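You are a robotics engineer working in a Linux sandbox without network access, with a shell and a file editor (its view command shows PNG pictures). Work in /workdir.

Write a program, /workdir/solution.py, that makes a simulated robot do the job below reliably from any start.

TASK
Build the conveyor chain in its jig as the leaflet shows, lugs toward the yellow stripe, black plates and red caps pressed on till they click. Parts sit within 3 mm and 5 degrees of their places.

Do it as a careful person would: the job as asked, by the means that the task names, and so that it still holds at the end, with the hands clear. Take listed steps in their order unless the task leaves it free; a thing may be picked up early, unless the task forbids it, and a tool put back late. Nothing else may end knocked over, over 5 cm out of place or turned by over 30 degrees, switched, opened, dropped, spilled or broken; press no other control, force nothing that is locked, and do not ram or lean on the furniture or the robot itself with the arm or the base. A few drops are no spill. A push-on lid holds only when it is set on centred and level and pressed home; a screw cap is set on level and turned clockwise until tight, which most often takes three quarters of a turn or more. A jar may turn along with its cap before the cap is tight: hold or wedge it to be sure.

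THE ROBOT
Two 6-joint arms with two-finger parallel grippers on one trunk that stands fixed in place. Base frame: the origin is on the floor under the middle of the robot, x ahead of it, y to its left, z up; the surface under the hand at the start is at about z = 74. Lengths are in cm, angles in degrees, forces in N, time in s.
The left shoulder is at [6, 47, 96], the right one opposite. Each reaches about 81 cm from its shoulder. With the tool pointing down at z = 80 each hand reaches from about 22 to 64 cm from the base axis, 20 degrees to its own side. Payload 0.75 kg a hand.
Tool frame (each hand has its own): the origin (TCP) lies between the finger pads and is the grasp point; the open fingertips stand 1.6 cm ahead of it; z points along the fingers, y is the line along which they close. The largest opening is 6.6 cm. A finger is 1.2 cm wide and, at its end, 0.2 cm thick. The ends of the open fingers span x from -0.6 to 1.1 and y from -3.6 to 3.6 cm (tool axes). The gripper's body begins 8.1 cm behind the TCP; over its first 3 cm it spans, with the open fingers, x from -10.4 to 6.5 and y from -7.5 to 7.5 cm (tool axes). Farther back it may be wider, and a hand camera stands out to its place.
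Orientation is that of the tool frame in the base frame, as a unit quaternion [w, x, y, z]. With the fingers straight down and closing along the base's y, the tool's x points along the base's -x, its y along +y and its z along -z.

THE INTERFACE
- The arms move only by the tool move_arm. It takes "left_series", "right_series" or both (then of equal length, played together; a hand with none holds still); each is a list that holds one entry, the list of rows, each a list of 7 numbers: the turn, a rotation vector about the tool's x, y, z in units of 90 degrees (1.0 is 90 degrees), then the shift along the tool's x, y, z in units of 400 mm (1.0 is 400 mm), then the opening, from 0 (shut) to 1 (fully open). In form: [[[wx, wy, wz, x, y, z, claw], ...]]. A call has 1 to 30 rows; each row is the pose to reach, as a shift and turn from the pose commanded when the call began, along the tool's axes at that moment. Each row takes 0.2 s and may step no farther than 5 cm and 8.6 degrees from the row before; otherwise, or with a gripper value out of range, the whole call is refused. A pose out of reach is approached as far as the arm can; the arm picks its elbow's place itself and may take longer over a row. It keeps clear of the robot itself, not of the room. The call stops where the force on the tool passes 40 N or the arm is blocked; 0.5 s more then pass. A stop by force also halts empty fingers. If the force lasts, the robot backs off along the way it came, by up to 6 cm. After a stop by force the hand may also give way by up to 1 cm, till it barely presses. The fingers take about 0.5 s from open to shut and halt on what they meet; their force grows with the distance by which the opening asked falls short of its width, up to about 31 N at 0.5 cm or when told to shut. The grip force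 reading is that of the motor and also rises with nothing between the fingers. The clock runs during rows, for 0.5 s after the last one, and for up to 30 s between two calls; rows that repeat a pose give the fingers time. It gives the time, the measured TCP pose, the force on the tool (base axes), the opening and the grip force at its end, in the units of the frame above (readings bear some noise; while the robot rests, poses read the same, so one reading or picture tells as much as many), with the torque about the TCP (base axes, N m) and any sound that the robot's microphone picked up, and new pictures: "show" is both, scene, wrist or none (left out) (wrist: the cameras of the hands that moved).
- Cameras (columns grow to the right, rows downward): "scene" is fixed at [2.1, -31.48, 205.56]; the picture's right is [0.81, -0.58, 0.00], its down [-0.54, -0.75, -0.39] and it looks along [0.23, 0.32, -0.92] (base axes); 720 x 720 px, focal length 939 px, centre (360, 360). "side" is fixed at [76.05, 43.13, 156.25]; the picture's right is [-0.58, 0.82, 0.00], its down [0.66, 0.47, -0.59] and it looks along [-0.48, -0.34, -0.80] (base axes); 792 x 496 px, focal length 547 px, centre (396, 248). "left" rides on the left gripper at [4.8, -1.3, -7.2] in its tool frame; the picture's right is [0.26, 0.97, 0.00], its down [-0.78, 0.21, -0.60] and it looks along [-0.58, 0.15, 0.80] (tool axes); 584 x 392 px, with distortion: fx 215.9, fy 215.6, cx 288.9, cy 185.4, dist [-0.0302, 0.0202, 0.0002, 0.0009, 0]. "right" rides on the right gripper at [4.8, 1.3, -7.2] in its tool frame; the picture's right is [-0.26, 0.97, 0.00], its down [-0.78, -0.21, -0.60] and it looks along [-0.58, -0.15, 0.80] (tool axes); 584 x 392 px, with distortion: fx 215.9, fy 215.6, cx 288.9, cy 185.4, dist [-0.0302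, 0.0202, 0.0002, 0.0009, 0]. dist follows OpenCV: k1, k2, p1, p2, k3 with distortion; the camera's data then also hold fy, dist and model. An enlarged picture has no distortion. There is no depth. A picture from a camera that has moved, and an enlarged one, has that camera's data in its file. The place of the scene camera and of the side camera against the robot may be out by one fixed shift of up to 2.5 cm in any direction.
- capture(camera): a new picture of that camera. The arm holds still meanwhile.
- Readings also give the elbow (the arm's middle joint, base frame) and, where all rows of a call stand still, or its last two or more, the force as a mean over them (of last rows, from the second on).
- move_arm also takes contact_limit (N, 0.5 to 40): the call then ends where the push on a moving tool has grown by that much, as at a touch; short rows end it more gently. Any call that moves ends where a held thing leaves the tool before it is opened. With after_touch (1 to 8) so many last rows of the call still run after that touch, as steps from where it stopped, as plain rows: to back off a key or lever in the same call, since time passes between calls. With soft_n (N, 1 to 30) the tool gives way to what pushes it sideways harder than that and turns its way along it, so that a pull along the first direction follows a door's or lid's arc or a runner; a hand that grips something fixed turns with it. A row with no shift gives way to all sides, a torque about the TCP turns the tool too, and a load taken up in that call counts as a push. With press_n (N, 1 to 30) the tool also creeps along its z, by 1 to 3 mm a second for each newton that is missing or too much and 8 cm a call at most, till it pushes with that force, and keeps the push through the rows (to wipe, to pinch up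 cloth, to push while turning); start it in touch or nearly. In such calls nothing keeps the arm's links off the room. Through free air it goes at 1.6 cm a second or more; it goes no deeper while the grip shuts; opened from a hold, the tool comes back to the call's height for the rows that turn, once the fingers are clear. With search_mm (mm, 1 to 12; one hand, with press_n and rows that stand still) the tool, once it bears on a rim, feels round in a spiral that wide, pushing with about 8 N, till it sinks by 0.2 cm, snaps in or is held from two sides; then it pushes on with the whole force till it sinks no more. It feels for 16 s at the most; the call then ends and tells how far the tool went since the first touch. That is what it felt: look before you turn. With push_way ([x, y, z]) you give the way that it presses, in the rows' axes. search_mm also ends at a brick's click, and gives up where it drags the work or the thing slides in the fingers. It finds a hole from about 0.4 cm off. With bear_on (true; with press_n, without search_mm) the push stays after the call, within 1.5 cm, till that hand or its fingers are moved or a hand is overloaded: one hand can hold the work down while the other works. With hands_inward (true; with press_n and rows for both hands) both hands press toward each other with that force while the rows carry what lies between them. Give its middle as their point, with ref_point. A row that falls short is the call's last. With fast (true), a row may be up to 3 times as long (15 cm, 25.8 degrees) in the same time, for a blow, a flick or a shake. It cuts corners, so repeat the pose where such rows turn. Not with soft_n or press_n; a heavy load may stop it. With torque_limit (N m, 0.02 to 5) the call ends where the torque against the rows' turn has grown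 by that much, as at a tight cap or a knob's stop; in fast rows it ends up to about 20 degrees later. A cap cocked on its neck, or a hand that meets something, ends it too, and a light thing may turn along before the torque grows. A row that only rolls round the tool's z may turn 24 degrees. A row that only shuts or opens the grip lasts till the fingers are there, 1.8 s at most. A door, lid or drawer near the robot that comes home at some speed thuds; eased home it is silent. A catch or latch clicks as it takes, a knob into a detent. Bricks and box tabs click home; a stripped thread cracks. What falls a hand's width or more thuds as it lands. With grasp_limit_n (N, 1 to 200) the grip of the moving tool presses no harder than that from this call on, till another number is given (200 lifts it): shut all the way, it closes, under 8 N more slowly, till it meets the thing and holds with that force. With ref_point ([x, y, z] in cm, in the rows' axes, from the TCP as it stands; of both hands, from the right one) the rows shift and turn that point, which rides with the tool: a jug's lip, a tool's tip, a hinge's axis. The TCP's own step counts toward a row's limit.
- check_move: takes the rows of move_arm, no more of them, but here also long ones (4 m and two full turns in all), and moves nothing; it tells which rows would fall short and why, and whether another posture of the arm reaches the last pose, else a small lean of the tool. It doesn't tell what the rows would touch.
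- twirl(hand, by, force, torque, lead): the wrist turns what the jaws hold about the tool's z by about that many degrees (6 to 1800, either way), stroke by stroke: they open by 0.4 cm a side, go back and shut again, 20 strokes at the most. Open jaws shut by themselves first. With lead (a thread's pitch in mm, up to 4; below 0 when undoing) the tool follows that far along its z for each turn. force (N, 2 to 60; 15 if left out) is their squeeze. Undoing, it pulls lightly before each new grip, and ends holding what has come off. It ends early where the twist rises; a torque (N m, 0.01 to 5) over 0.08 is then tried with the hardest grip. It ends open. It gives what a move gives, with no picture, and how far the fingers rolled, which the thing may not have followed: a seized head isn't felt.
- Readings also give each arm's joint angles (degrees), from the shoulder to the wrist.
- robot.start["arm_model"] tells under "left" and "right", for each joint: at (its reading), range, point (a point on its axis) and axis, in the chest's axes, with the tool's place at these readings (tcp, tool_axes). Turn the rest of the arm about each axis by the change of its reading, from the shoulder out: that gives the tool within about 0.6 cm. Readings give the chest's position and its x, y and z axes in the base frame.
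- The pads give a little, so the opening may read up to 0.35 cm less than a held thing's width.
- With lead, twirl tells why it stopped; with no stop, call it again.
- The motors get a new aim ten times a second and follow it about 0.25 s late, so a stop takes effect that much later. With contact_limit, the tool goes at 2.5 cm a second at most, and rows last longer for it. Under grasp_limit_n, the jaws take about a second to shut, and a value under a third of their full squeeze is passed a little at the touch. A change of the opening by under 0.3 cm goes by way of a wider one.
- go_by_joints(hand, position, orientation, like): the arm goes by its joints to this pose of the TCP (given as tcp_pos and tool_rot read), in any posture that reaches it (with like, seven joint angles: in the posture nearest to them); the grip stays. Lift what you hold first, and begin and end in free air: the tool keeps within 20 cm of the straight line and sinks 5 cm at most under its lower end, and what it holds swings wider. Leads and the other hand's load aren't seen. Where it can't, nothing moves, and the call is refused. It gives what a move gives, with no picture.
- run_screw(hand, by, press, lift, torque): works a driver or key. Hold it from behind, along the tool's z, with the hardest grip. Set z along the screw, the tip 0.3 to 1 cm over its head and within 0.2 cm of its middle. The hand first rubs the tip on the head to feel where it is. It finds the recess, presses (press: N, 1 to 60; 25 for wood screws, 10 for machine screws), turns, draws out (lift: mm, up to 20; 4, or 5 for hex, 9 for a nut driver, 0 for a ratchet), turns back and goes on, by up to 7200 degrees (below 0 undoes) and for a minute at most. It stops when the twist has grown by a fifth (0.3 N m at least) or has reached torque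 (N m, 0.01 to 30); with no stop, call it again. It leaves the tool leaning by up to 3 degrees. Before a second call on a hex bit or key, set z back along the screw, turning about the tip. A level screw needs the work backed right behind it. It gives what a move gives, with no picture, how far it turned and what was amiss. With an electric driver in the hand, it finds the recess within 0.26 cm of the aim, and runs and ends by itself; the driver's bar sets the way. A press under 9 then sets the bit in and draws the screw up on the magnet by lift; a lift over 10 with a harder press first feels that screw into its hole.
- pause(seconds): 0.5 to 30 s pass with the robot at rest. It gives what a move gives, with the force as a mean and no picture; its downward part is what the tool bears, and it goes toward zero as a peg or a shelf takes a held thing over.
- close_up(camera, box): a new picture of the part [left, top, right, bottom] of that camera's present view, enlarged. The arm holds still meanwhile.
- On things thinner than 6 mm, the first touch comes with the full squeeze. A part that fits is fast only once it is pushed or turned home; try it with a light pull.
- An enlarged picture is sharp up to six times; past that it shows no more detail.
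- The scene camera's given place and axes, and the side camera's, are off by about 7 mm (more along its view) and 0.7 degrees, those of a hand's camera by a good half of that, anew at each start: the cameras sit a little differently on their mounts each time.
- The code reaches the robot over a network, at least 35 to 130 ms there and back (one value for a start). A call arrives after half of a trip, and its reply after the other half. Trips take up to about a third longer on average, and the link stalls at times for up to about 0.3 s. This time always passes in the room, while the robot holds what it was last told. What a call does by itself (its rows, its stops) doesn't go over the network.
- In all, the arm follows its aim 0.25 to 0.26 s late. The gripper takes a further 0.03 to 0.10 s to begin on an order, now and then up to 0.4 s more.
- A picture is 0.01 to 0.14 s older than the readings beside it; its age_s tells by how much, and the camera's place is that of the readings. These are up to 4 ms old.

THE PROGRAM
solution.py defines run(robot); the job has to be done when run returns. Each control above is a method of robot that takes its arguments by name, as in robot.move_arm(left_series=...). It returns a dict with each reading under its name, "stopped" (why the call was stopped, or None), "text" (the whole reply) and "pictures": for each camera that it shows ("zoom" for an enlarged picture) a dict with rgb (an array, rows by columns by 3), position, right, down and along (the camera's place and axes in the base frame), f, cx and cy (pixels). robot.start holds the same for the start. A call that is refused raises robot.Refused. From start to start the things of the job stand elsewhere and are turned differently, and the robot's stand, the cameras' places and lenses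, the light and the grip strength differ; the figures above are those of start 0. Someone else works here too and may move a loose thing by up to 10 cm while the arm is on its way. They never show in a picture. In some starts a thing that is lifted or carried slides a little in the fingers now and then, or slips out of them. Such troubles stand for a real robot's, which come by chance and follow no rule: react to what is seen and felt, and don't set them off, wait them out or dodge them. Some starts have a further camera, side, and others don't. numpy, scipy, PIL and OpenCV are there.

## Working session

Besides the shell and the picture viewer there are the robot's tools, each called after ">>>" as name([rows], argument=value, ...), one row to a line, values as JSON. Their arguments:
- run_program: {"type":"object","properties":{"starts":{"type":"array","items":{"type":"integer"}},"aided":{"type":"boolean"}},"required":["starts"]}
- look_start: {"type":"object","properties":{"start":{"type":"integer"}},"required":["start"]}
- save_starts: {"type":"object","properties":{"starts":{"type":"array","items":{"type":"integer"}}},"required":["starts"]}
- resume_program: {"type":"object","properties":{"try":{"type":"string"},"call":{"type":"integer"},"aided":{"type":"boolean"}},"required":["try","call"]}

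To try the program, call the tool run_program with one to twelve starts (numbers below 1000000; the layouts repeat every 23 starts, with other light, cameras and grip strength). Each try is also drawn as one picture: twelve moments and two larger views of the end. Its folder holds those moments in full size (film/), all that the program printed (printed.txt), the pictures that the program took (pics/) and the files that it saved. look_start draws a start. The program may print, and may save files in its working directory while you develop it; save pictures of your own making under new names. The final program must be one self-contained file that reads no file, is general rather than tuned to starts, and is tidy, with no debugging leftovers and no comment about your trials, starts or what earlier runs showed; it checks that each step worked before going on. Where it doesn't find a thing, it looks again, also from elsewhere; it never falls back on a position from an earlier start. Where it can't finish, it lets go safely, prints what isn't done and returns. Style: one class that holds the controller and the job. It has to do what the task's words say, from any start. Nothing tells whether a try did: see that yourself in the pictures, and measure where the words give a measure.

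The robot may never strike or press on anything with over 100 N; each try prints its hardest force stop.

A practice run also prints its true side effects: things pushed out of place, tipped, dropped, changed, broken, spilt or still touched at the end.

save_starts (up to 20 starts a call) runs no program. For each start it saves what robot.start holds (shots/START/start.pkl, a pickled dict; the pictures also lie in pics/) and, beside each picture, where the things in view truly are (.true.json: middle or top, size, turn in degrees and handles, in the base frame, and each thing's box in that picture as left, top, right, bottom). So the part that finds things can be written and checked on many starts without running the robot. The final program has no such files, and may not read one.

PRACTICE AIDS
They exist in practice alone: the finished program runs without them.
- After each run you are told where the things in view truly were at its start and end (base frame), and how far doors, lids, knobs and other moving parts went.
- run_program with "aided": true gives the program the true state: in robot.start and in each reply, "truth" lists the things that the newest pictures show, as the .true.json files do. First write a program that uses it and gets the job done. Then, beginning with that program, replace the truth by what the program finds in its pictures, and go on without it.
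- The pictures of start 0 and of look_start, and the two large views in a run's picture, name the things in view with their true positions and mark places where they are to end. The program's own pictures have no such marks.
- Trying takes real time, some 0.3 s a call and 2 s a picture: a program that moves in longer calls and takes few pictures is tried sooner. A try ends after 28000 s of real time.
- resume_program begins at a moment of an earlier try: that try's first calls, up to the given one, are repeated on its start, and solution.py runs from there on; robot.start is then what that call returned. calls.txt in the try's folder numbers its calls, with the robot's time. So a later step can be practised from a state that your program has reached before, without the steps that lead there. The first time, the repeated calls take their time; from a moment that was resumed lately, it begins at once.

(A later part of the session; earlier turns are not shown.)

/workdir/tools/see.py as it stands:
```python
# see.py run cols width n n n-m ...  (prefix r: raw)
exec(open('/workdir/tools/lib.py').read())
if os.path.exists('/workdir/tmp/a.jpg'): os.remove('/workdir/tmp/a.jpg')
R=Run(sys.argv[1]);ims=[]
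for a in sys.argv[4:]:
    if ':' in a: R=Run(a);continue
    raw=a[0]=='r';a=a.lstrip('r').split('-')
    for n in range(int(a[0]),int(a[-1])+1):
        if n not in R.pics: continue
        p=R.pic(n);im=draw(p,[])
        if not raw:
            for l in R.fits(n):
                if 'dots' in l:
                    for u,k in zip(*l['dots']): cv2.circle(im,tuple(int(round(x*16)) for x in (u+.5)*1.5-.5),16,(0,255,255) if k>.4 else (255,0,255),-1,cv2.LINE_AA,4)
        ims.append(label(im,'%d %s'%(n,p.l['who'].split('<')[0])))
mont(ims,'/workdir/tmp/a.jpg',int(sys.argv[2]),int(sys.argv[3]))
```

>>> run_program(starts=[33,34,35,36,37,38,39,40,41,42,47,48], aided=true)

```text
start 33: the program ran to its end; ended at 1127 s after 828 calls; force stops 0; side effects: none; picture: runs/026_start33/film.png
truly, at the start (base frame, cm): pin link middle [58.3, 30.5, 76.1], turned 169.0 degrees; lug plate middle [39.8, -17.4, 76.4], turned -89.0 degrees; pin link middle [42.0, 1.9, 76.1], turned 87.0 degrees; lug plate middle [52.6, -17.3, 75.4], turned 179.0 degrees; bush link middle [36.8, 52.1, 75.2], turned -83.0 degrees; bush link middle [37.4, 32.7, 75.2], turned -99.0 degrees; bush link middle [30.3, 35.2, 75.2], turned -104.0 degrees; white chain roller middle [31.3, 7.0, 74.8], turned 157.0 degrees; white chain roller middle [40.6, -30.0, 74.8], turned -48.0 degrees; white chain roller middle [39.3, 15.6, 74.8], turned -98.0 degrees; white chain roller middle [39.3, 24.1, 74.8], turned -6.0 degrees; white chain roller middle [60.5, 23.2, 74.8], turned -74.0 degrees; white chain roller middle [56.2, 7.0, 74.8], turned 115.0 degrees; red pin cap middle [30.0, 16.6, 74.6], turned -48.0 degrees; red pin cap middle [40.1, 19.9, 74.6], turned 100.0 degrees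; red pin cap middle [41.3, 10.2, 74.6], turned -178.0 degrees
truly, at the end (base frame, cm): pin link middle [47.2, 19.8, 77.7], turned 90.0 degrees; lug plate middle [47.7, 19.7, 79.4], turned -90.0 degrees; pin link middle [47.2, 9.6, 77.7], turned 90.0 degrees; lug plate middle [47.7, 9.6, 79.4], turned -90.0 degrees; bush link middle [47.2, 24.8, 77.2], turned -91.0 degrees; bush link middle [47.2, 14.7, 77.2], turned 90.0 degrees; bush link middle [47.2, 4.5, 77.2], turned 90.0 degrees; white chain roller middle [47.1, 17.2, 77.2], turned 170.0 degrees; white chain roller middle [47.2, 1.9, 77.2], turned 84.0 degrees; white chain roller middle [47.2, 22.3, 77.2], turned -107.0 degrees; white chain roller middle [47.2, 27.3, 77.2], turned -155.0 degrees; white chain roller middle [47.2, 12.1, 77.2], turned -83.0 degrees; white chain roller middle [47.1, 7.1, 77.2], turned 125.0 degrees; red pin cap middle [47.2, 17.2, 79.5], turned -176.0 degrees; red pin cap middle [47.2, 22.3, 79.5], turned 10.0 degrees; red pin cap middle [47.2, 12.1, 79.5], turned 174.0 degrees
built 20 calls 828 sim 1126 real 2022 cpu 146

start 34: the program ran to its end; ended at 1057 s after 790 calls; force stops 0; side effects: none; picture: runs/026_start34/film.png
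truly, at the start (base frame, cm): pin link middle [53.4, 23.5, 76.1], turned 34.0 degrees; lug plate middle [51.7, -24.3, 76.4], turned -97.0 degrees; pin link middle [36.0, -18.2, 76.1], turned -37.0 degrees; lug plate middle [64.3, -25.9, 75.4], turned -27.0 degrees; bush link middle [31.6, 47.3, 75.2], turned -101.0 degrees; bush link middle [31.5, 23.3, 75.2], turned -104.0 degrees; bush link middle [24.1, 39.3, 75.2], turned -82.0 degrees; white chain roller middle [32.2, -25.9, 74.8], turned -145.0 degrees; white chain roller middle [51.2, -15.1, 74.8], turned -121.0 degrees; white chain roller middle [25.8, 2.6, 74.8], turned 166.0 degrees; white chain roller middle [31.8, -4.0, 74.8], turned 89.0 degrees; white chain roller middle [32.8, -33.4, 74.8], turned 12.0 degrees; white chain roller middle [27.2, 8.5, 74.8], turned -127.0 degrees; red pin cap middle [51.4, 1.5, 74.6], turned 24.0 degrees; red pin cap middle [56.8, -7.0, 74.6], turned 62.0 degrees; red pin cap middle [46.4, -38.5, 74.6], turned 0.0 degrees
truly, at the end (base frame, cm): pin link middle [42.2, 9.7, 77.7], turned 90.0 degrees; lug plate middle [42.7, 9.7, 79.4], turned -90.0 degrees; pin link middle [42.2, -0.4, 77.7], turned 90.0 degrees; lug plate middle [42.7, -0.4, 79.4], turned -90.0 degrees; bush link middle [42.2, 14.8, 77.2], turned 90.0 degrees; bush link middle [42.2, -5.5, 77.2], turned 90.0 degrees; bush link middle [42.2, 4.7, 77.2], turned 90.0 degrees; white chain roller middle [42.2, -3.0, 77.2], turned 83.0 degrees; white chain roller middle [42.2, 2.1, 77.2], turned -140.0 degrees; white chain roller middle [42.2, 12.3, 77.2], turned -105.0 degrees; white chain roller middle [42.2, 7.2, 77.2], turned 119.0 degrees; white chain roller middle [42.2, -8.0, 77.2], turned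 180.0 degrees; white chain roller middle [42.2, 17.4, 77.2], turned 102.0 degrees; red pin cap middle [42.2, 12.3, 79.5], turned 112.0 degrees; red pin cap middle [42.2, 7.2, 79.5], turned 70.0 degrees; red pin cap middle [42.2, -3.0, 79.5], turned -91.0 degrees
built 20 calls 790 sim 1056 real 1804 cpu 104

start 35: the program ran to its end; ended at 1294 s after 855 calls; force stops 0; side effects: none; picture: runs/026_start35/film.png
truly, at the start (base frame, cm): pin link middle [24.8, 37.4, 76.1], turned -19.0 degrees; lug plate middle [40.2, -13.1, 75.2], turned 22.0 degrees; pin link middle [29.4, -5.0, 76.1], turned -30.0 degrees; lug plate middle [49.7, -19.4, 76.4], turned -93.0 degrees; bush link middle [34.3, 51.3, 75.2], turned -98.0 degrees; bush link middle [31.8, 29.1, 75.2], turned -76.0 degrees; bush link middle [25.8, 46.1, 75.2], turned -105.0 degrees; white chain roller middle [53.5, 6.8, 74.8], turned -52.0 degrees; white chain roller middle [49.7, 15.1, 74.8], turned -108.0 degrees; white chain roller middle [30.9, 4.8, 74.8], turned -42.0 degrees; white chain roller middle [66.2, -14.2, 74.8], turned 23.0 degrees; white chain roller middle [32.9, 13.8, 74.8], turned -22.0 degrees; white chain roller middle [33.0, -16.6, 74.8], turned 5.0 degrees; red pin cap middle [29.3, -30.1, 74.6], turned 166.0 degrees; red pin cap middle [41.8, -31.3, 74.6], turned -169.0 degrees; red pin cap middle [48.3, 1.1, 74.6], turned -104.0 degrees
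truly, at the end (base frame, cm): pin link middle [42.2, 4.6, 77.7], turned 90.0 degrees; lug plate middle [42.7, 14.7, 79.4], turned -90.0 degrees; pin link middle [42.2, 14.7, 77.7], turned 90.0 degrees; lug plate middle [42.7, 4.6, 79.4], turned -90.0 degrees; bush link middle [42.2, 19.8, 77.2], turned -90.0 degrees; bush link middle [42.2, -0.5, 77.2], turned 90.0 degrees; bush link middle [42.2, 9.6, 77.2], turned 90.0 degrees; white chain roller middle [42.2, 7.1, 77.2], turned -21.0 degrees; white chain roller middle [42.2, 17.3, 77.2], turned -156.0 degrees; white chain roller middle [42.2, 12.2, 77.2], turned 69.0 degrees; white chain roller middle [42.2, -3.1, 77.2], turned 74.0 degrees; white chain roller middle [42.2, 22.4, 77.2], turned -11.0 degrees; white chain roller middle [42.2, 2.0, 77.2], turned 116.0 degrees; red pin cap middle [42.2, 7.1, 79.5], turned -65.0 degrees; red pin cap middle [42.2, 2.0, 79.5], turned -34.0 degrees; red pin cap middle [42.2, 17.3, 79.5], turned -53.0 degrees
built 20 calls 855 sim 1294 real 2255 cpu 166

start 36: the program ran to its end; ended at 1149 s after 785 calls; force stops 0; side effects: none; picture: runs/026_start36/film.png
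truly, at the start (base frame, cm): pin link middle [59.9, 21.5, 76.1], turned -172.0 degrees; lug plate middle [48.1, -25.1, 76.4], turned -84.0 degrees; pin link middle [35.3, -15.3, 76.1], turned 103.0 degrees; lug plate middle [55.6, -24.4, 76.4], turned -87.0 degrees; bush link middle [36.4, 40.4, 75.2], turned -97.0 degrees; bush link middle [41.8, 22.4, 75.2], turned -130.0 degrees; bush link middle [31.5, 33.9, 75.2], turned -82.0 degrees; white chain roller middle [28.0, -6.1, 74.8], turned 149.0 degrees; white chain roller middle [58.2, -6.1, 74.8], turned -126.0 degrees; white chain roller middle [35.6, 2.2, 74.8], turned 107.0 degrees; white chain roller middle [64.0, -10.9, 74.8], turned 167.0 degrees; white chain roller middle [32.1, 11.1, 74.8], turned -104.0 degrees; white chain roller middle [53.9, 11.6, 74.8], turned 108.0 degrees; red pin cap middle [33.1, -24.9, 74.6], turned 89.0 degrees; red pin cap middle [53.6, -11.8, 74.6], turned -79.0 degrees; red pin cap middle [55.5, 5.5, 74.6], turned -98.0 degrees
truly, at the end (base frame, cm): pin link middle [47.2, 9.7, 77.7], turned -90.0 degrees; lug plate middle [47.7, 9.7, 79.4], turned -90.0 degrees; pin link middle [47.2, -0.4, 77.7], turned -90.0 degrees; lug plate middle [47.7, -0.4, 79.4], turned -90.0 degrees; bush link middle [47.2, 14.8, 77.2], turned 90.0 degrees; bush link middle [47.2, -5.5, 77.2], turned 90.0 degrees; bush link middle [47.2, 4.6, 77.2], turned 90.0 degrees; white chain roller middle [47.2, 2.1, 77.2], turned -156.0 degrees; white chain roller middle [47.2, -3.0, 77.2], turned -135.0 degrees; white chain roller middle [47.2, 12.3, 77.2], turned 118.0 degrees; white chain roller middle [47.2, -8.0, 77.2], turned -123.0 degrees; white chain roller middle [47.2, 17.4, 77.2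], turned 146.0 degrees; white chain roller middle [47.2, 7.2, 77.2], turned 82.0 degrees; red pin cap middle [47.2, 2.1, 79.5], turned -62.0 degrees; red pin cap middle [47.2, 7.2, 79.5], turned -111.0 degrees; red pin cap middle [47.2, 12.3, 79.5], turned -168.0 degrees
built 20 calls 785 sim 1149 real 1959 cpu 171

start 37: the program ran to its end; ended at 1110 s after 757 calls; force stops 0; side effects: none; picture: runs/026_start37/film.png
truly, at the start (base frame, cm): pin link middle [38.2, 20.7, 76.1], turned 38.0 degrees; lug plate middle [44.5, -20.5, 75.4], turned -62.0 degrees; pin link middle [59.8, 6.6, 76.1], turned -125.0 degrees; lug plate middle [55.0, -23.3, 76.4], turned -103.0 degrees; bush link middle [38.6, 42.2, 75.2], turned -104.0 degrees; bush link middle [38.5, 30.7, 75.2], turned -103.0 degrees; bush link middle [30.4, 35.3, 75.2], turned -62.0 degrees; white chain roller middle [30.2, 3.7, 74.8], turned -25.0 degrees; white chain roller middle [29.7, 23.3, 74.8], turned 11.0 degrees; white chain roller middle [32.6, -14.5, 74.8], turned 160.0 degrees; white chain roller middle [59.6, -10.1, 74.8], turned 82.0 degrees; white chain roller middle [37.2, 0.2, 74.8], turned 58.0 degrees; white chain roller middle [30.1, -28.7, 74.8], turned -129.0 degrees; red pin cap middle [60.3, -1.5, 74.6], turned 41.0 degrees; red pin cap middle [40.0, -5.2, 74.6], turned 65.0 degrees; red pin cap middle [51.8, -13.6, 74.6], turned 114.0 degrees
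truly, at the end (base frame, cm): pin link middle [47.2, 9.7, 77.7], turned -90.0 degrees; lug plate middle [47.7, 9.7, 79.4], turned -90.0 degrees; pin link middle [47.2, -0.4, 77.7], turned -90.0 degrees; lug plate middle [47.7, -0.4, 79.4], turned -90.0 degrees; bush link middle [47.2, 14.8, 77.2], turned 89.0 degrees; bush link middle [47.2, 4.7, 77.2], turned 90.0 degrees; bush link middle [47.2, -5.5, 77.2], turned 90.0 degrees; white chain roller middle [47.1, 12.3, 77.2], turned -31.0 degrees; white chain roller middle [47.2, 17.4, 77.2], turned -116.0 degrees; white chain roller middle [47.2, 2.1, 77.2], turned 72.0 degrees; white chain roller middle [47.2, -8.0, 77.2], turned 56.0 degrees; white chain roller middle [47.1, 7.2, 77.2], turned 71.0 degrees; white chain roller middle [47.2, -3.0, 77.2], turned 85.0 degrees; red pin cap middle [47.2, -2.9, 79.5], turned 136.0 degrees; red pin cap middle [47.2, 12.3, 79.5], turned 58.0 degrees; red pin cap middle [47.2, 7.2, 79.5], turned 88.0 degrees
built 20 calls 757 sim 1110 real 2007 cpu 193

start 38: the program ran to its end; ended at 1254 s after 870 calls; force stops 0; side effects: none; picture: runs/026_start38/film.png
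truly, at the start (base frame, cm): pin link middle [62.8, 44.2, 76.1], turned 95.0 degrees; lug plate middle [44.6, -21.7, 75.2], turned -107.0 degrees; pin link middle [60.6, 4.1, 76.1], turned -73.0 degrees; lug plate middle [49.2, -36.0, 75.2], turned 56.0 degrees; bush link middle [40.7, 45.2, 75.2], turned -105.0 degrees; bush link middle [36.5, 35.8, 75.2], turned -112.0 degrees; bush link middle [30.3, 31.0, 75.2], turned -76.0 degrees; white chain roller middle [32.8, 6.2, 74.8], turned 3.0 degrees; white chain roller middle [30.2, 10.9, 74.8], turned 87.0 degrees; white chain roller middle [33.3, -33.3, 74.8], turned -54.0 degrees; white chain roller middle [54.6, 16.6, 74.8], turned 50.0 degrees; white chain roller middle [38.0, 8.5, 74.8], turned 152.0 degrees; white chain roller middle [34.7, 18.8, 74.8], turned -81.0 degrees; red pin cap middle [40.1, 2.2, 74.6], turned 95.0 degrees; red pin cap middle [60.7, -7.4, 74.6], turned 57.0 degrees; red pin cap middle [33.1, -8.2, 74.6], turned 123.0 degrees
truly, at the end (base frame, cm): pin link middle [47.2, 9.8, 77.7], turned 90.0 degrees; lug plate middle [47.7, 9.7, 79.4], turned -90.0 degrees; pin link middle [47.2, -0.4, 77.7], turned 90.0 degrees; lug plate middle [47.7, -0.4, 79.4], turned -90.0 degrees; bush link middle [47.2, 14.8, 77.2], turned 90.0 degrees; bush link middle [47.2, 4.7, 77.2], turned 90.0 degrees; bush link middle [47.2, -5.5, 77.2], turned 90.0 degrees; white chain roller middle [47.2, -3.0, 77.2], turned 0.0 degrees; white chain roller middle [47.2, 12.3, 77.2], turned -138.0 degrees; white chain roller middle [47.2, -8.0, 77.2], turned 161.0 degrees; white chain roller middle [47.2, 7.2, 77.2], turned -17.0 degrees; white chain roller middle [47.2, 2.1, 77.2], turned 86.0 degrees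; white chain roller middle [47.2, 17.3, 77.2], turned 94.0 degrees; red pin cap middle [47.2, 12.3, 79.5], turned 109.0 degrees; red pin cap middle [47.2, -3.0, 79.5], turned 31.0 degrees; red pin cap middle [47.2, 7.2, 79.5], turned 142.0 degrees
built 20 calls 870 sim 1254 real 2112 cpu 186

start 39: the program ran to its end; ended at 1251 s after 873 calls; force stops 0; side effects: none; picture: runs/026_start39/film.png
truly, at the start (base frame, cm): pin link middle [27.7, 5.6, 76.1], turned -32.0 degrees; lug plate middle [43.6, -18.5, 75.4], turned -5.0 degrees; pin link middle [50.8, 20.6, 76.1], turned 84.0 degrees; lug plate middle [54.7, -16.0, 76.4], turned -83.0 degrees; bush link middle [32.3, 52.1, 75.2], turned -82.0 degrees; bush link middle [24.9, 24.1, 75.2], turned -117.0 degrees; bush link middle [30.8, 36.4, 75.2], turned -88.0 degrees; white chain roller middle [34.7, 15.4, 74.8], turned 141.0 degrees; white chain roller middle [35.8, -17.7, 74.8], turned -29.0 degrees; white chain roller middle [48.6, 4.6, 74.8], turned -91.0 degrees; white chain roller middle [31.9, 27.4, 74.8], turned 140.0 degrees; white chain roller middle [43.9, -31.1, 74.8], turned 70.0 degrees; white chain roller middle [33.9, -32.7, 74.8], turned 0.0 degrees; red pin cap middle [30.9, -7.3, 74.6], turned 140.0 degrees; red pin cap middle [30.7, -1.3, 74.6], turned -96.0 degrees; red pin cap middle [48.6, 13.4, 74.6], turned -10.0 degrees
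truly, at the end (base frame, cm): pin link middle [42.2, 4.6, 77.7], turned 90.0 degrees; lug plate middle [42.7, 14.8, 79.4], turned -90.0 degrees; pin link middle [42.2, 14.8, 77.7], turned -90.0 degrees; lug plate middle [42.7, 4.6, 79.4], turned -90.0 degrees; bush link middle [42.2, 19.8, 77.2], turned -90.0 degrees; bush link middle [42.2, -0.5, 77.2], turned 90.0 degrees; bush link middle [42.2, 9.7, 77.2], turned 91.0 degrees; white chain roller middle [42.2, 17.3, 77.2], turned -6.0 degrees; white chain roller middle [42.2, 7.2, 77.2], turned 63.0 degrees; white chain roller middle [42.1, 12.2, 77.2], turned -59.0 degrees; white chain roller middle [42.2, 22.4, 77.2], turned -129.0 degrees; white chain roller middle [42.2, 2.1, 77.2], turned -143.0 degrees; white chain roller middle [42.2, -3.0, 77.2], turned -101.0 degrees; red pin cap middle [42.2, 7.1, 79.5], turned -169.0 degrees; red pin cap middle [42.2, 12.2, 79.5], turned -88.0 degrees; red pin cap middle [42.2, 17.3, 79.5], turned -99.0 degrees
built 20 calls 873 sim 1251 real 2237 cpu 206

start 40: the program ran to its end; ended at 1353 s after 876 calls; force stops 0; side effects: none; picture: runs/026_start40/film.png
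truly, at the start (base frame, cm): pin link middle [58.2, 17.9, 76.1], turned 66.0 degrees; lug plate middle [42.2, -24.9, 75.4], turned -2.0 degrees; pin link middle [29.3, 11.1, 76.1], turned 92.0 degrees; lug plate middle [64.0, -33.6, 75.0], turned 51.0 degrees; bush link middle [36.1, 46.3, 75.2], turned -85.0 degrees; bush link middle [35.8, 19.5, 75.2], turned -63.0 degrees; bush link middle [32.6, 29.8, 75.2], turned -76.0 degrees; white chain roller middle [35.5, -12.6, 74.8], turned -177.0 degrees; white chain roller middle [46.5, -37.6, 74.8], turned 8.0 degrees; white chain roller middle [41.0, -38.0, 74.8], turned 165.0 degrees; white chain roller middle [58.1, -0.5, 74.8], turned 139.0 degrees; white chain roller middle [29.4, -21.0, 74.8], turned 110.0 degrees; white chain roller middle [63.2, -10.3, 74.8], turned 21.0 degrees; red pin cap middle [40.4, 1.9, 74.6], turned -38.0 degrees; red pin cap middle [37.2, 7.0, 74.6], turned -50.0 degrees; red pin cap middle [38.2, 10.7, 74.6], turned 91.0 degrees
truly, at the end (base frame, cm): pin link middle [47.2, -0.4, 77.7], turned 90.0 degrees; lug plate middle [47.7, 9.7, 79.4], turned -90.0 degrees; pin link middle [47.2, 9.7, 77.7], turned -90.0 degrees; lug plate middle [47.7, -0.4, 79.4], turned -90.0 degrees; bush link middle [47.2, 14.8, 77.2], turned 90.0 degrees; bush link middle [47.2, -5.5, 77.2], turned 90.0 degrees; bush link middle [47.2, 4.6, 77.2], turned 90.0 degrees; white chain roller middle [47.2, 17.3, 77.2], turned 127.0 degrees; white chain roller middle [47.2, 2.1, 77.2], turned 129.0 degrees; white chain roller middle [47.2, 7.2, 77.2], turned 110.0 degrees; white chain roller middle [47.2, -8.0, 77.2], turned -56.0 degrees; white chain roller middle [47.2, 12.3, 77.2], turned 11.0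 degrees; white chain roller middle [47.2, -3.0, 77.2], turned 5.0 degrees; red pin cap middle [47.2, 2.1, 79.5], turned -29.0 degrees; red pin cap middle [47.2, 7.2, 79.5], turned -49.0 degrees; red pin cap middle [47.2, 12.3, 79.5], turned -164.0 degrees
built 20 calls 876 sim 1353 real 2367 cpu 220

start 41: the program ran to its end; ended at 1213 s after 820 calls; force stops 0; side effects: none; picture: runs/026_start41/film.png
truly, at the start (base frame, cm): pin link middle [53.7, 16.8, 76.1], turned -67.0 degrees; lug plate middle [59.7, -21.2, 75.0], turned 82.0 degrees; pin link middle [54.5, 7.0, 76.1], turned 107.0 degrees; lug plate middle [36.3, -16.0, 75.2], turned -94.0 degrees; bush link middle [27.5, 50.1, 75.2], turned -115.0 degrees; bush link middle [25.6, 28.7, 75.2], turned -106.0 degrees; bush link middle [24.8, 39.9, 75.2], turned -59.0 degrees; white chain roller middle [28.5, 17.2, 74.8], turned 37.0 degrees; white chain roller middle [38.1, -29.1, 74.8], turned 134.0 degrees; white chain roller middle [28.0, -15.8, 74.8], turned 5.0 degrees; white chain roller middle [52.7, 26.4, 74.8], turned 92.0 degrees; white chain roller middle [35.1, 22.0, 74.8], turned -13.0 degrees; white chain roller middle [34.6, 11.8, 74.8], turned -83.0 degrees; red pin cap middle [24.4, 6.3, 74.6], turned 83.0 degrees; red pin cap middle [52.8, -8.9, 74.6], turned -63.0 degrees; red pin cap middle [48.4, -8.0, 74.6], turned -48.0 degrees
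truly, at the end (base frame, cm): pin link middle [42.2, 14.7, 77.7], turned -90.0 degrees; lug plate middle [42.7, 14.7, 79.4], turned -91.0 degrees; pin link middle [42.2, 4.6, 77.7], turned 90.0 degrees; lug plate middle [42.7, 4.6, 79.4], turned -90.0 degrees; bush link middle [42.2, 19.8, 77.2], turned -90.0 degrees; bush link middle [42.2, -0.5, 77.2], turned 90.0 degrees; bush link middle [42.2, 9.7, 77.2], turned 90.0 degrees; white chain roller middle [42.2, 12.2, 77.2], turned -95.0 degrees; white chain roller middle [42.2, -3.1, 77.2], turned 23.0 degrees; white chain roller middle [42.1, 2.0, 77.2], turned -108.0 degrees; white chain roller middle [42.2, 22.4, 77.2], turned -139.0 degrees; white chain roller middle [42.2, 17.3, 77.2], turned -164.0 degrees; white chain roller middle [42.1, 7.1, 77.2], turned -95.0 degrees; red pin cap middle [42.2, 17.3, 79.5], turned 126.0 degrees; red pin cap middle [42.2, 2.0, 79.4], turned -99.0 degrees; red pin cap middle [42.2, 7.1, 79.5], turned -104.0 degrees
built 20 calls 820 sim 1213 real 2186 cpu 179

start 42: the program ran to its end; ended at 1118 s after 790 calls; force stops 0; side effects: none; picture: runs/026_start42/film.png
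truly, at the start (base frame, cm): pin link middle [29.7, 25.8, 76.1], turned -126.0 degrees; lug plate middle [54.3, -24.2, 76.4], turned -89.0 degrees; pin link middle [33.8, -1.7, 76.1], turned 120.0 degrees; lug plate middle [61.8, -24.1, 76.4], turned -92.0 degrees; bush link middle [37.0, 41.7, 75.2], turned -94.0 degrees; bush link middle [37.0, 24.0, 75.2], turned -97.0 degrees; bush link middle [28.2, 35.3, 75.2], turned -86.0 degrees; white chain roller middle [42.3, -19.2, 74.8], turned 88.0 degrees; white chain roller middle [57.4, 10.8, 74.8], turned 105.0 degrees; white chain roller middle [27.0, -9.1, 74.8], turned -58.0 degrees; white chain roller middle [55.6, -6.4, 74.8], turned 67.0 degrees; white chain roller middle [34.7, 11.4, 74.8], turned 171.0 degrees; white chain roller middle [39.1, -31.1, 74.8], turned 46.0 degrees; red pin cap middle [29.0, 8.1, 74.6], turned -153.0 degrees; red pin cap middle [28.1, 1.3, 74.6], turned 86.0 degrees; red pin cap middle [35.8, -22.0, 74.6], turned 82.0 degrees
truly, at the end (base frame, cm): pin link middle [47.2, 9.8, 77.7], turned 90.0 degrees; lug plate middle [47.7, 9.7, 79.4], turned -90.0 degrees; pin link middle [47.2, -0.4, 77.7], turned 90.0 degrees; lug plate middle [47.7, -0.5, 79.4], turned -90.0 degrees; bush link middle [47.2, 14.8, 77.2], turned 90.0 degrees; bush link middle [47.2, -5.5, 77.2], turned 90.0 degrees; bush link middle [47.2, 4.6, 77.2], turned 90.0 degrees; white chain roller middle [47.1, 2.1, 77.2], turned 176.0 degrees; white chain roller middle [47.2, 12.3, 77.2], turned 53.0 degrees; white chain roller middle [47.2, 7.2, 77.2], turned -30.0 degrees; white chain roller middle [47.2, -8.0, 77.2], turned 35.0 degrees; white chain roller middle [47.2, 17.4, 77.2], turned -21.0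 degrees; white chain roller middle [47.2, -3.0, 77.2], turned -46.0 degrees; red pin cap middle [47.2, 12.3, 79.5], turned 60.0 degrees; red pin cap middle [47.2, 7.2, 79.5], turned 174.0 degrees; red pin cap middle [47.2, 2.1, 79.5], turned 169.0 degrees
built 20 calls 790 sim 1118 real 1953 cpu 145

start 47: the program ran to its end; ended at 1297 s after 826 calls; force stops 0; side effects: none; picture: runs/026_start47/film.png
truly, at the start (base frame, cm): pin link middle [54.2, 48.1, 76.1], turned 52.0 degrees; lug plate middle [56.7, -36.7, 75.0], turned -166.0 degrees; pin link middle [53.7, -7.2, 76.1], turned -32.0 degrees; lug plate middle [38.7, -13.7, 75.0], turned 146.0 degrees; bush link middle [44.4, 47.1, 75.2], turned -72.0 degrees; bush link middle [35.9, 25.3, 75.2], turned -114.0 degrees; bush link middle [36.4, 40.8, 75.2], turned -76.0 degrees; white chain roller middle [58.4, 0.6, 74.8], turned 180.0 degrees; white chain roller middle [45.6, 26.4, 74.8], turned -147.0 degrees; white chain roller middle [28.1, 15.2, 74.8], turned 102.0 degrees; white chain roller middle [37.7, -1.6, 74.8], turned 29.0 degrees; white chain roller middle [56.9, 18.4, 74.8], turned 141.0 degrees; white chain roller middle [56.3, 12.2, 74.8], turned -169.0 degrees; red pin cap middle [51.9, -15.6, 74.6], turned 143.0 degrees; red pin cap middle [47.4, -33.6, 74.6], turned -42.0 degrees; red pin cap middle [35.0, 11.2, 74.6], turned 5.0 degrees
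truly, at the end (base frame, cm): pin link middle [47.2, 9.7, 77.7], turned 90.0 degrees; lug plate middle [47.7, -0.4, 79.4], turned -90.0 degrees; pin link middle [47.2, -0.4, 77.7], turned -90.0 degrees; lug plate middle [47.7, 9.7, 79.4], turned -90.0 degrees; bush link middle [47.2, 14.8, 77.2], turned 90.0 degrees; bush link middle [47.2, -5.5, 77.2], turned 90.0 degrees; bush link middle [47.2, 4.6, 77.2], turned 89.0 degrees; white chain roller middle [47.2, -8.0, 77.2], turned -158.0 degrees; white chain roller middle [47.2, 17.3, 77.2], turned -116.0 degrees; white chain roller middle [47.2, 12.2, 77.2], turned -105.0 degrees; white chain roller middle [47.2, -2.9, 77.2], turned 40.0 degrees; white chain roller middle [47.2, 7.2, 77.2], turned 112.0 degrees; white chain roller middle [47.1, 2.1, 77.2], turned -180.0 degrees; red pin cap middle [47.2, 7.2, 79.5], turned 128.0 degrees; red pin cap middle [47.2, -3.0, 79.5], turned 110.0 degrees; red pin cap middle [47.2, 12.3, 79.5], turned -60.0 degrees
built 20 calls 826 sim 1297 real 2281 cpu 174

start 48: the program ran to its end; ended at 1033 s after 784 calls; force stops 0; side effects: none; picture: runs/026_start48/film.png
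truly, at the start (base frame, cm): pin link middle [54.3, 5.6, 76.1], turned -150.0 degrees; lug plate middle [46.2, -18.5, 75.4], turned 32.0 degrees; pin link middle [34.6, 13.8, 76.1], turned -75.0 degrees; lug plate middle [30.4, -9.3, 75.0], turned 2.0 degrees; bush link middle [36.1, 49.2, 75.2], turned -91.0 degrees; bush link middle [35.4, 39.5, 75.2], turned -122.0 degrees; bush link middle [28.2, 46.8, 75.2], turned -67.0 degrees; white chain roller middle [35.8, 1.1, 74.8], turned 161.0 degrees; white chain roller middle [26.1, 13.8, 74.8], turned -144.0 degrees; white chain roller middle [32.9, -25.6, 74.8], turned 37.0 degrees; white chain roller middle [23.8, 26.1, 74.8], turned -81.0 degrees; white chain roller middle [26.1, 19.4, 74.8], turned 144.0 degrees; white chain roller middle [62.0, -23.4, 74.8], turned 86.0 degrees; red pin cap middle [40.5, -30.3, 74.6], turned 157.0 degrees; red pin cap middle [26.0, -0.3, 74.6], turned -45.0 degrees; red pin cap middle [50.4, 0.0, 74.6], turned -152.0 degrees
truly, at the end (base frame, cm): pin link middle [42.2, 4.6, 77.7], turned -90.0 degrees; lug plate middle [42.7, 4.6, 79.4], turned -90.0 degrees; pin link middle [42.2, 14.7, 77.7], turned -90.0 degrees; lug plate middle [42.7, 14.7, 79.4], turned -90.0 degrees; bush link middle [42.2, 19.8, 77.2], turned -90.0 degrees; bush link middle [42.2, -0.5, 77.2], turned 90.0 degrees; bush link middle [42.2, 9.6, 77.2], turned 90.0 degrees; white chain roller middle [42.2, 7.1, 77.2], turned 150.0 degrees; white chain roller middle [42.2, 22.4, 77.2], turned -56.0 degrees; white chain roller middle [42.2, 2.0, 77.2], turned -154.0 degrees; white chain roller middle [42.1, 12.2, 77.2], turned 88.0 degrees; white chain roller middle [42.2, 17.3, 77.2], turned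 -146.0 degrees; white chain roller middle [42.2, -3.1, 77.2], turned 131.0 degrees; red pin cap middle [42.2, 2.0, 79.5], turned 65.0 degrees; red pin cap middle [42.2, 17.3, 79.5], turned -7.0 degrees; red pin cap middle [42.2, 12.2, 79.5], turned -101.0 degrees
built 20 calls 784 sim 1033 real 1809 cpu 132
```

```bash
cd /workdir; mkdir -p keep/src026 && cp src/*.py keep/src026/; ./sm 026 | sed -E 's/\| [A-Z][0-9] [lr][0-9]+ ok //g; s/\| [A-Z][0-9] [lr][0-9]+> [lr][0-9]+ ok //g'; grep -h "heard" runs/026_*/log.txt | sed -E "s/.*'heard': '([^']*)'.*/\1/" | sort | uniq -c
```

```text
start33: [2363242] | B0 l149 !155:B was lost from sight! ok ok l163 {171 found (32.87 43.43 74.06 y-71.1 t1.3)} l171 ok | R4 l427 seat0.51 | K4 l561(16) ok | L3 r648>(6) l667 ok | C4 l794 ok
start34: [2363242] | L3 r613>(43) r633 ok | C4 r760 ok
start35: [2363242] | P1 l108 e5 ok | P3 l159 e4 ok | K4 l599(21) ok | L1 r636>(6) l656 ok | C4 r824 ok
start36: [2363242] | P1 l103 !112:P was not made out in fingers! l120 ok | B0 l174 !180:B was lost from sight! ok ok l188 {196 found (37.36 47.25 74.08 y82.0 t0.7)} l196 ok | C4 r753 ok
start37: [2363242] | P1 l86 !90:P was lost from sight! l92 {100 found (38.89 22.81 74.00 y43.6 t0.6)} l100 ok | R4 r377 seat0.53 | K4 l502>(14) r519 ok | L1 r548>(6) l564 ok | C4 r712>(12) r729 ok
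start38: [1363342] | P3 l123>(14) r142 ok | B2 l208 !220:held thing left tool! {230 found (35.89 32.65 74.02 y88.5 t1.3)} ok l233 ok | K2 l551(10) ok | K4 l584>(17) r602 !614:K has slid in fingers! !618:K slipped out of fingers! {628 found (33.94 -0.86 73.97 y80.0 t1.0)} r628 ok | L1 r659>(6) l677 ok | C4 r839 ok
start39: [2362242] | P3 l130 !136:P was lost from sight! ok l141 {149 found (35.07 7.48 73.85 y-29.0 t0.3)} l149 ok | R3 r376 !392:jig was not made out! l402 ok | K2 l534(20) !542:fingers did not get down around K! l544(13) !555:fingers did not get down around K! l557(15) !568:fingers did not get down around K! l570(15) !580:fingers did not get down around K! l582(16) ok | L1 r670>(6) l690 ok | C4 r842 ok
start40: [2363242] | R4 r423 seat0.48 | R5 r458>(10) r478 ok | K2 l546 l548 ok | K4 l582>(11) r600 ok | L1 r631>(6) l650 ok | L3 r684>(8) r706 ok | C4 r837 ok
start41: [2363242] | P1 l94 !98:P was lost from sight! l100 {108 found (57.75 12.42 74.06 y-67.6 t0.5)} l108 ok | K2 l512(7) ok | K4 l547>(35) l564 ok | L1 r600>(7) l619 ok | C3 r743 772:pop ok {778 tamp [0.02 0.07 0.1 ]} | C4 r785 ok
start42: [2363242] | K4 l527>(24) r547 ok | L1 r577>(6) l593 ok | C4 r759 ok
start47: [2363242] | P1 r88>(12) l107 ok | B4 l245(6) ok | R5 l456>(10) r475 ok | K2 l544(10) ok | K4 l573>(16) r590 ok | C4 r796 ok
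start48: [2363242] | P1 l103 !107:P was lost from sight! l109 {117 found (30.73 11.35 73.99 y-69.7 t0.4)} l117 ok | R2 l355 seat0.55 | R4 r422 seat0.47 ok | L3 r632(12) ok | C4 r755 ok
      1 pop
     85 snap
```

View /workdir/runs/026_start41/film.png

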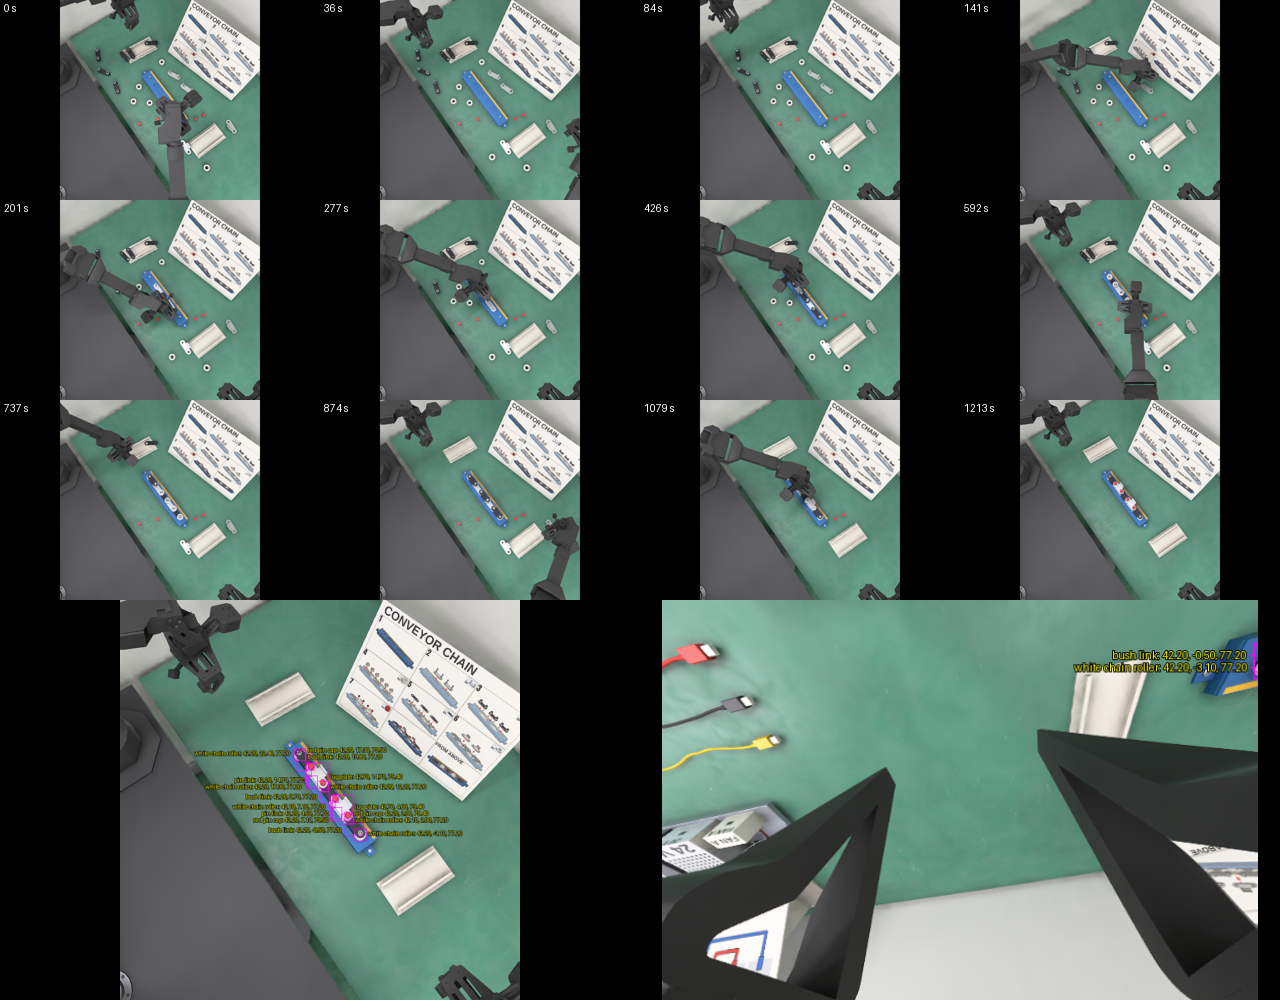

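```bash
cd /workdir && W=170 ./lg 026:35 108 200 | grep -E 'PLAN|ENTRY|PUSH|SEATED'; W=170 ./lg 026:35 120 132; python3 tools/see.py 026:35 4 380 120-145 | head -3
```

```text
[108] PLAN pin link [1, 2] left cost 0.9 (29.68 -7.89 74.00 y-28.1 t0.0) tool (29.77 -7.71 76.45 y61.9 t8.0) w 5.86 1.6 True (42.23 12.08 75.60 y-88.9 t0.0)
[131] ENTRY pin link [1, 2] 0 0 h=0.06 <1.1 -0.4 -0.6 | 0.51 0.34 0.44> 
[135] ENTRY pin link [1, 2] 0 1 h=0.07 <1.6 -0.6 -0.4 | 0.43 0.58 0.45> 
[139] ENTRY pin link [1, 2] 0 2 h=0.06 <1.9 -0.5 0.1 | 0.48 0.37 0.44> 
[144] ENTRY pin link [1, 2] 0 3 h=0.09 <1.3 -0.7 -0.2 | 0.38 0.60 0.46> 
[149] ENTRY pin link [1, 2] 0 4 h=0.07 <4.5 -0.8 0.3 | 0.33 0.63 0.44> 
[153] ENTRY pin link [1, 2] 0 5 h=-0.28 <0.4 -0.9 0.1 | 0.01 0.04 0.08> 
[155] PUSH 2 h=-0.26 
[159] SEATED pin link [1, 2] 0.86 217 
[159] PLAN pin link [3, 4] left cost 5.8 (24.32 34.51 74.00 y-18.4 t0.0) tool (24.52 35.13 76.47 y71.6 t24.0) w 5.86 1.6 True (42.43 1.92 75.60 y-88.9 t0.0)
[185] ENTRY pin link [3, 4] 0 0 h=0.03 <1.0 -0.3 -0.6 | 0.30 0.33 0.42> 
[189] ENTRY pin link [3, 4] 0 1 h=0.02 <0.3 -0.8 -0.3 | 0.51 0.10 0.39> 
[194] ENTRY pin link [3, 4] 0 2 h=0.03 <0.5 -0.9 -0.1 | 0.50 0.11 0.39> 
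[198] ENTRY pin link [3, 4] 0 3 h=0.09 <0.7 -0.7 -0.5 | 0.41 0.39 0.46> 
[120] l swing<travel<insert 23 (39.41 4.42 86.19 y-91.3 t5.3) lag [ 0.1 -1.6 0.1 -0.3 -0.1 0.3] F [2.5, -3.9, -3.7] w 5.76
[121] l swing<travel<insert 14 (42.01 12.31 80.15 y-178.9 t8.1) lag [-0.2 0.1 0.5 0.1 -0.5 -0.5] F [1.3, -0.7, 1.5] w 5.76
[122] fit jig locate<look_at_jig<insert s=0.79 n=371 (42.47 7.07 75.97 y-88.7 t0.5) <0.1 0.5 0.2 | 0.14 0.07 -0.03>
[123] fit pin link watch_held<watch_seat<insert s=0.82 n=199 (42.38 12.27 77.84 y90.9 t0.8) <0.1 -0.3 0.1 | 0.02 0.01 -0.01>
[123] fit jig locate<watch_seat<insert s=0.72 n=234 (42.33 7.02 75.99 y-88.9 t0.1) <-0.1 0.1 0.0 | -0.00 0.02 -0.01>
[124] l land<settle<line_up 6 (41.98 12.38 78.56 y-179.1 t8.0) lag [ 0. 0.1 0.4 -0.8 -0.5 0.2] F [1.2, -1.2, 0.1] w 5.76
[124] miss <-0.5 -0.0 0.1 | 0.01 -0.33 0.15> elbow 81
[125] l land<settle<line_up 7 (41.98 11.98 78.69 y-178.7 t8.1) lag [ 0.2 0. 0.5 -0.8 -0.5 0.6] F [-0.1, -0.5, 1.3] w 5.76
[125] miss <0.0 0.1 -0.2 | 0.01 0.08 0.03> elbow 80
[126] fit pin link watch_held<watch_seat<line_up s=0.82 n=199 (42.42 12.01 76.37 y91.4 t0.1) <-0.1 0.0 0.1 | -0.00 -0.00 -0.00>
[126] fit jig locate<watch_seat<line_up s=0.80 n=151 (42.33 7.01 76.00 y-88.9 t0.0) <-0.0 -0.0 0.0 | -0.01 0.01 -0.00>
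[127] l land<settle<line_up 7 (41.91 12.09 78.67 y-179.1 t8.1) lag [ 0.2 0.1 0.4 -1.1 -0.6 0.7] F [-0.6, -0.1, 2.1] w 5.76
[127] miss <-0.3 0.1 0.0 | 0.08 -0.03 0.04> elbow 81
[128] fit pin link watch_held<watch_seat<line_up s=0.79 n=199 (42.37 12.17 76.37 y91.1 t0.3) <0.0 0.0 -0.1 | 0.00 0.00 0.01>
[128] fit jig locate<watch_seat<line_up s=0.81 n=153 (42.33 7.01 76.00 y-88.9 t0.0) <-0.0 0.0 0.0 | -0.00 0.01 -0.00>
[129] l land<enter<insert 9 (42.11 11.86 78.28 y-178.7 t8.4) lag [ 0.3 0.3 0.7 -1.1 -0.7 0.9] F [-0.1, -0.6, 11.9] w 5.76
[129] miss <0.2 0.4 -0.2 | -0.12 0.19 -0.32> elbow 80
[129] MORE 0.00
[130] l rub<enter<insert 28 (42.10 11.61 78.22 y-179.5 t8.5) lag [ 0.3 0.4 0.4 -0.5 0.2 -0.2] F [-0.5, -0.9, 5.8] w 5.76
[131] fit pin link watch_held<watch_seat<enter s=0.82 n=197 (42.59 11.59 76.04 y90.6 t1.1) <0.6 -0.4 0.2 | 0.00 0.02 0.08>
[131] fit jig locate<watch_seat<enter s=0.83 n=172 (42.35 7.01 76.00 y-88.9 t0.0) <-0.0 0.0 0.0 | 0.01 0.01 0.00>
[131] ENTRY pin link [1, 2] 0 0 h=0.06 <1.1 -0.4 -0.6 | 0.51 0.34 0.44> 
[132] l land<settle<enter 7 (42.01 11.98 78.51 y-178.9 t7.2) lag [ 0. -0. 0.7 -0.3 -0.7 0.1] F [-0.1, -0.3, 0.8] w 5.76
[132] miss <0.3 -0.4 -0.1 | -0.01 0.08 0.02> elbow 80
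```

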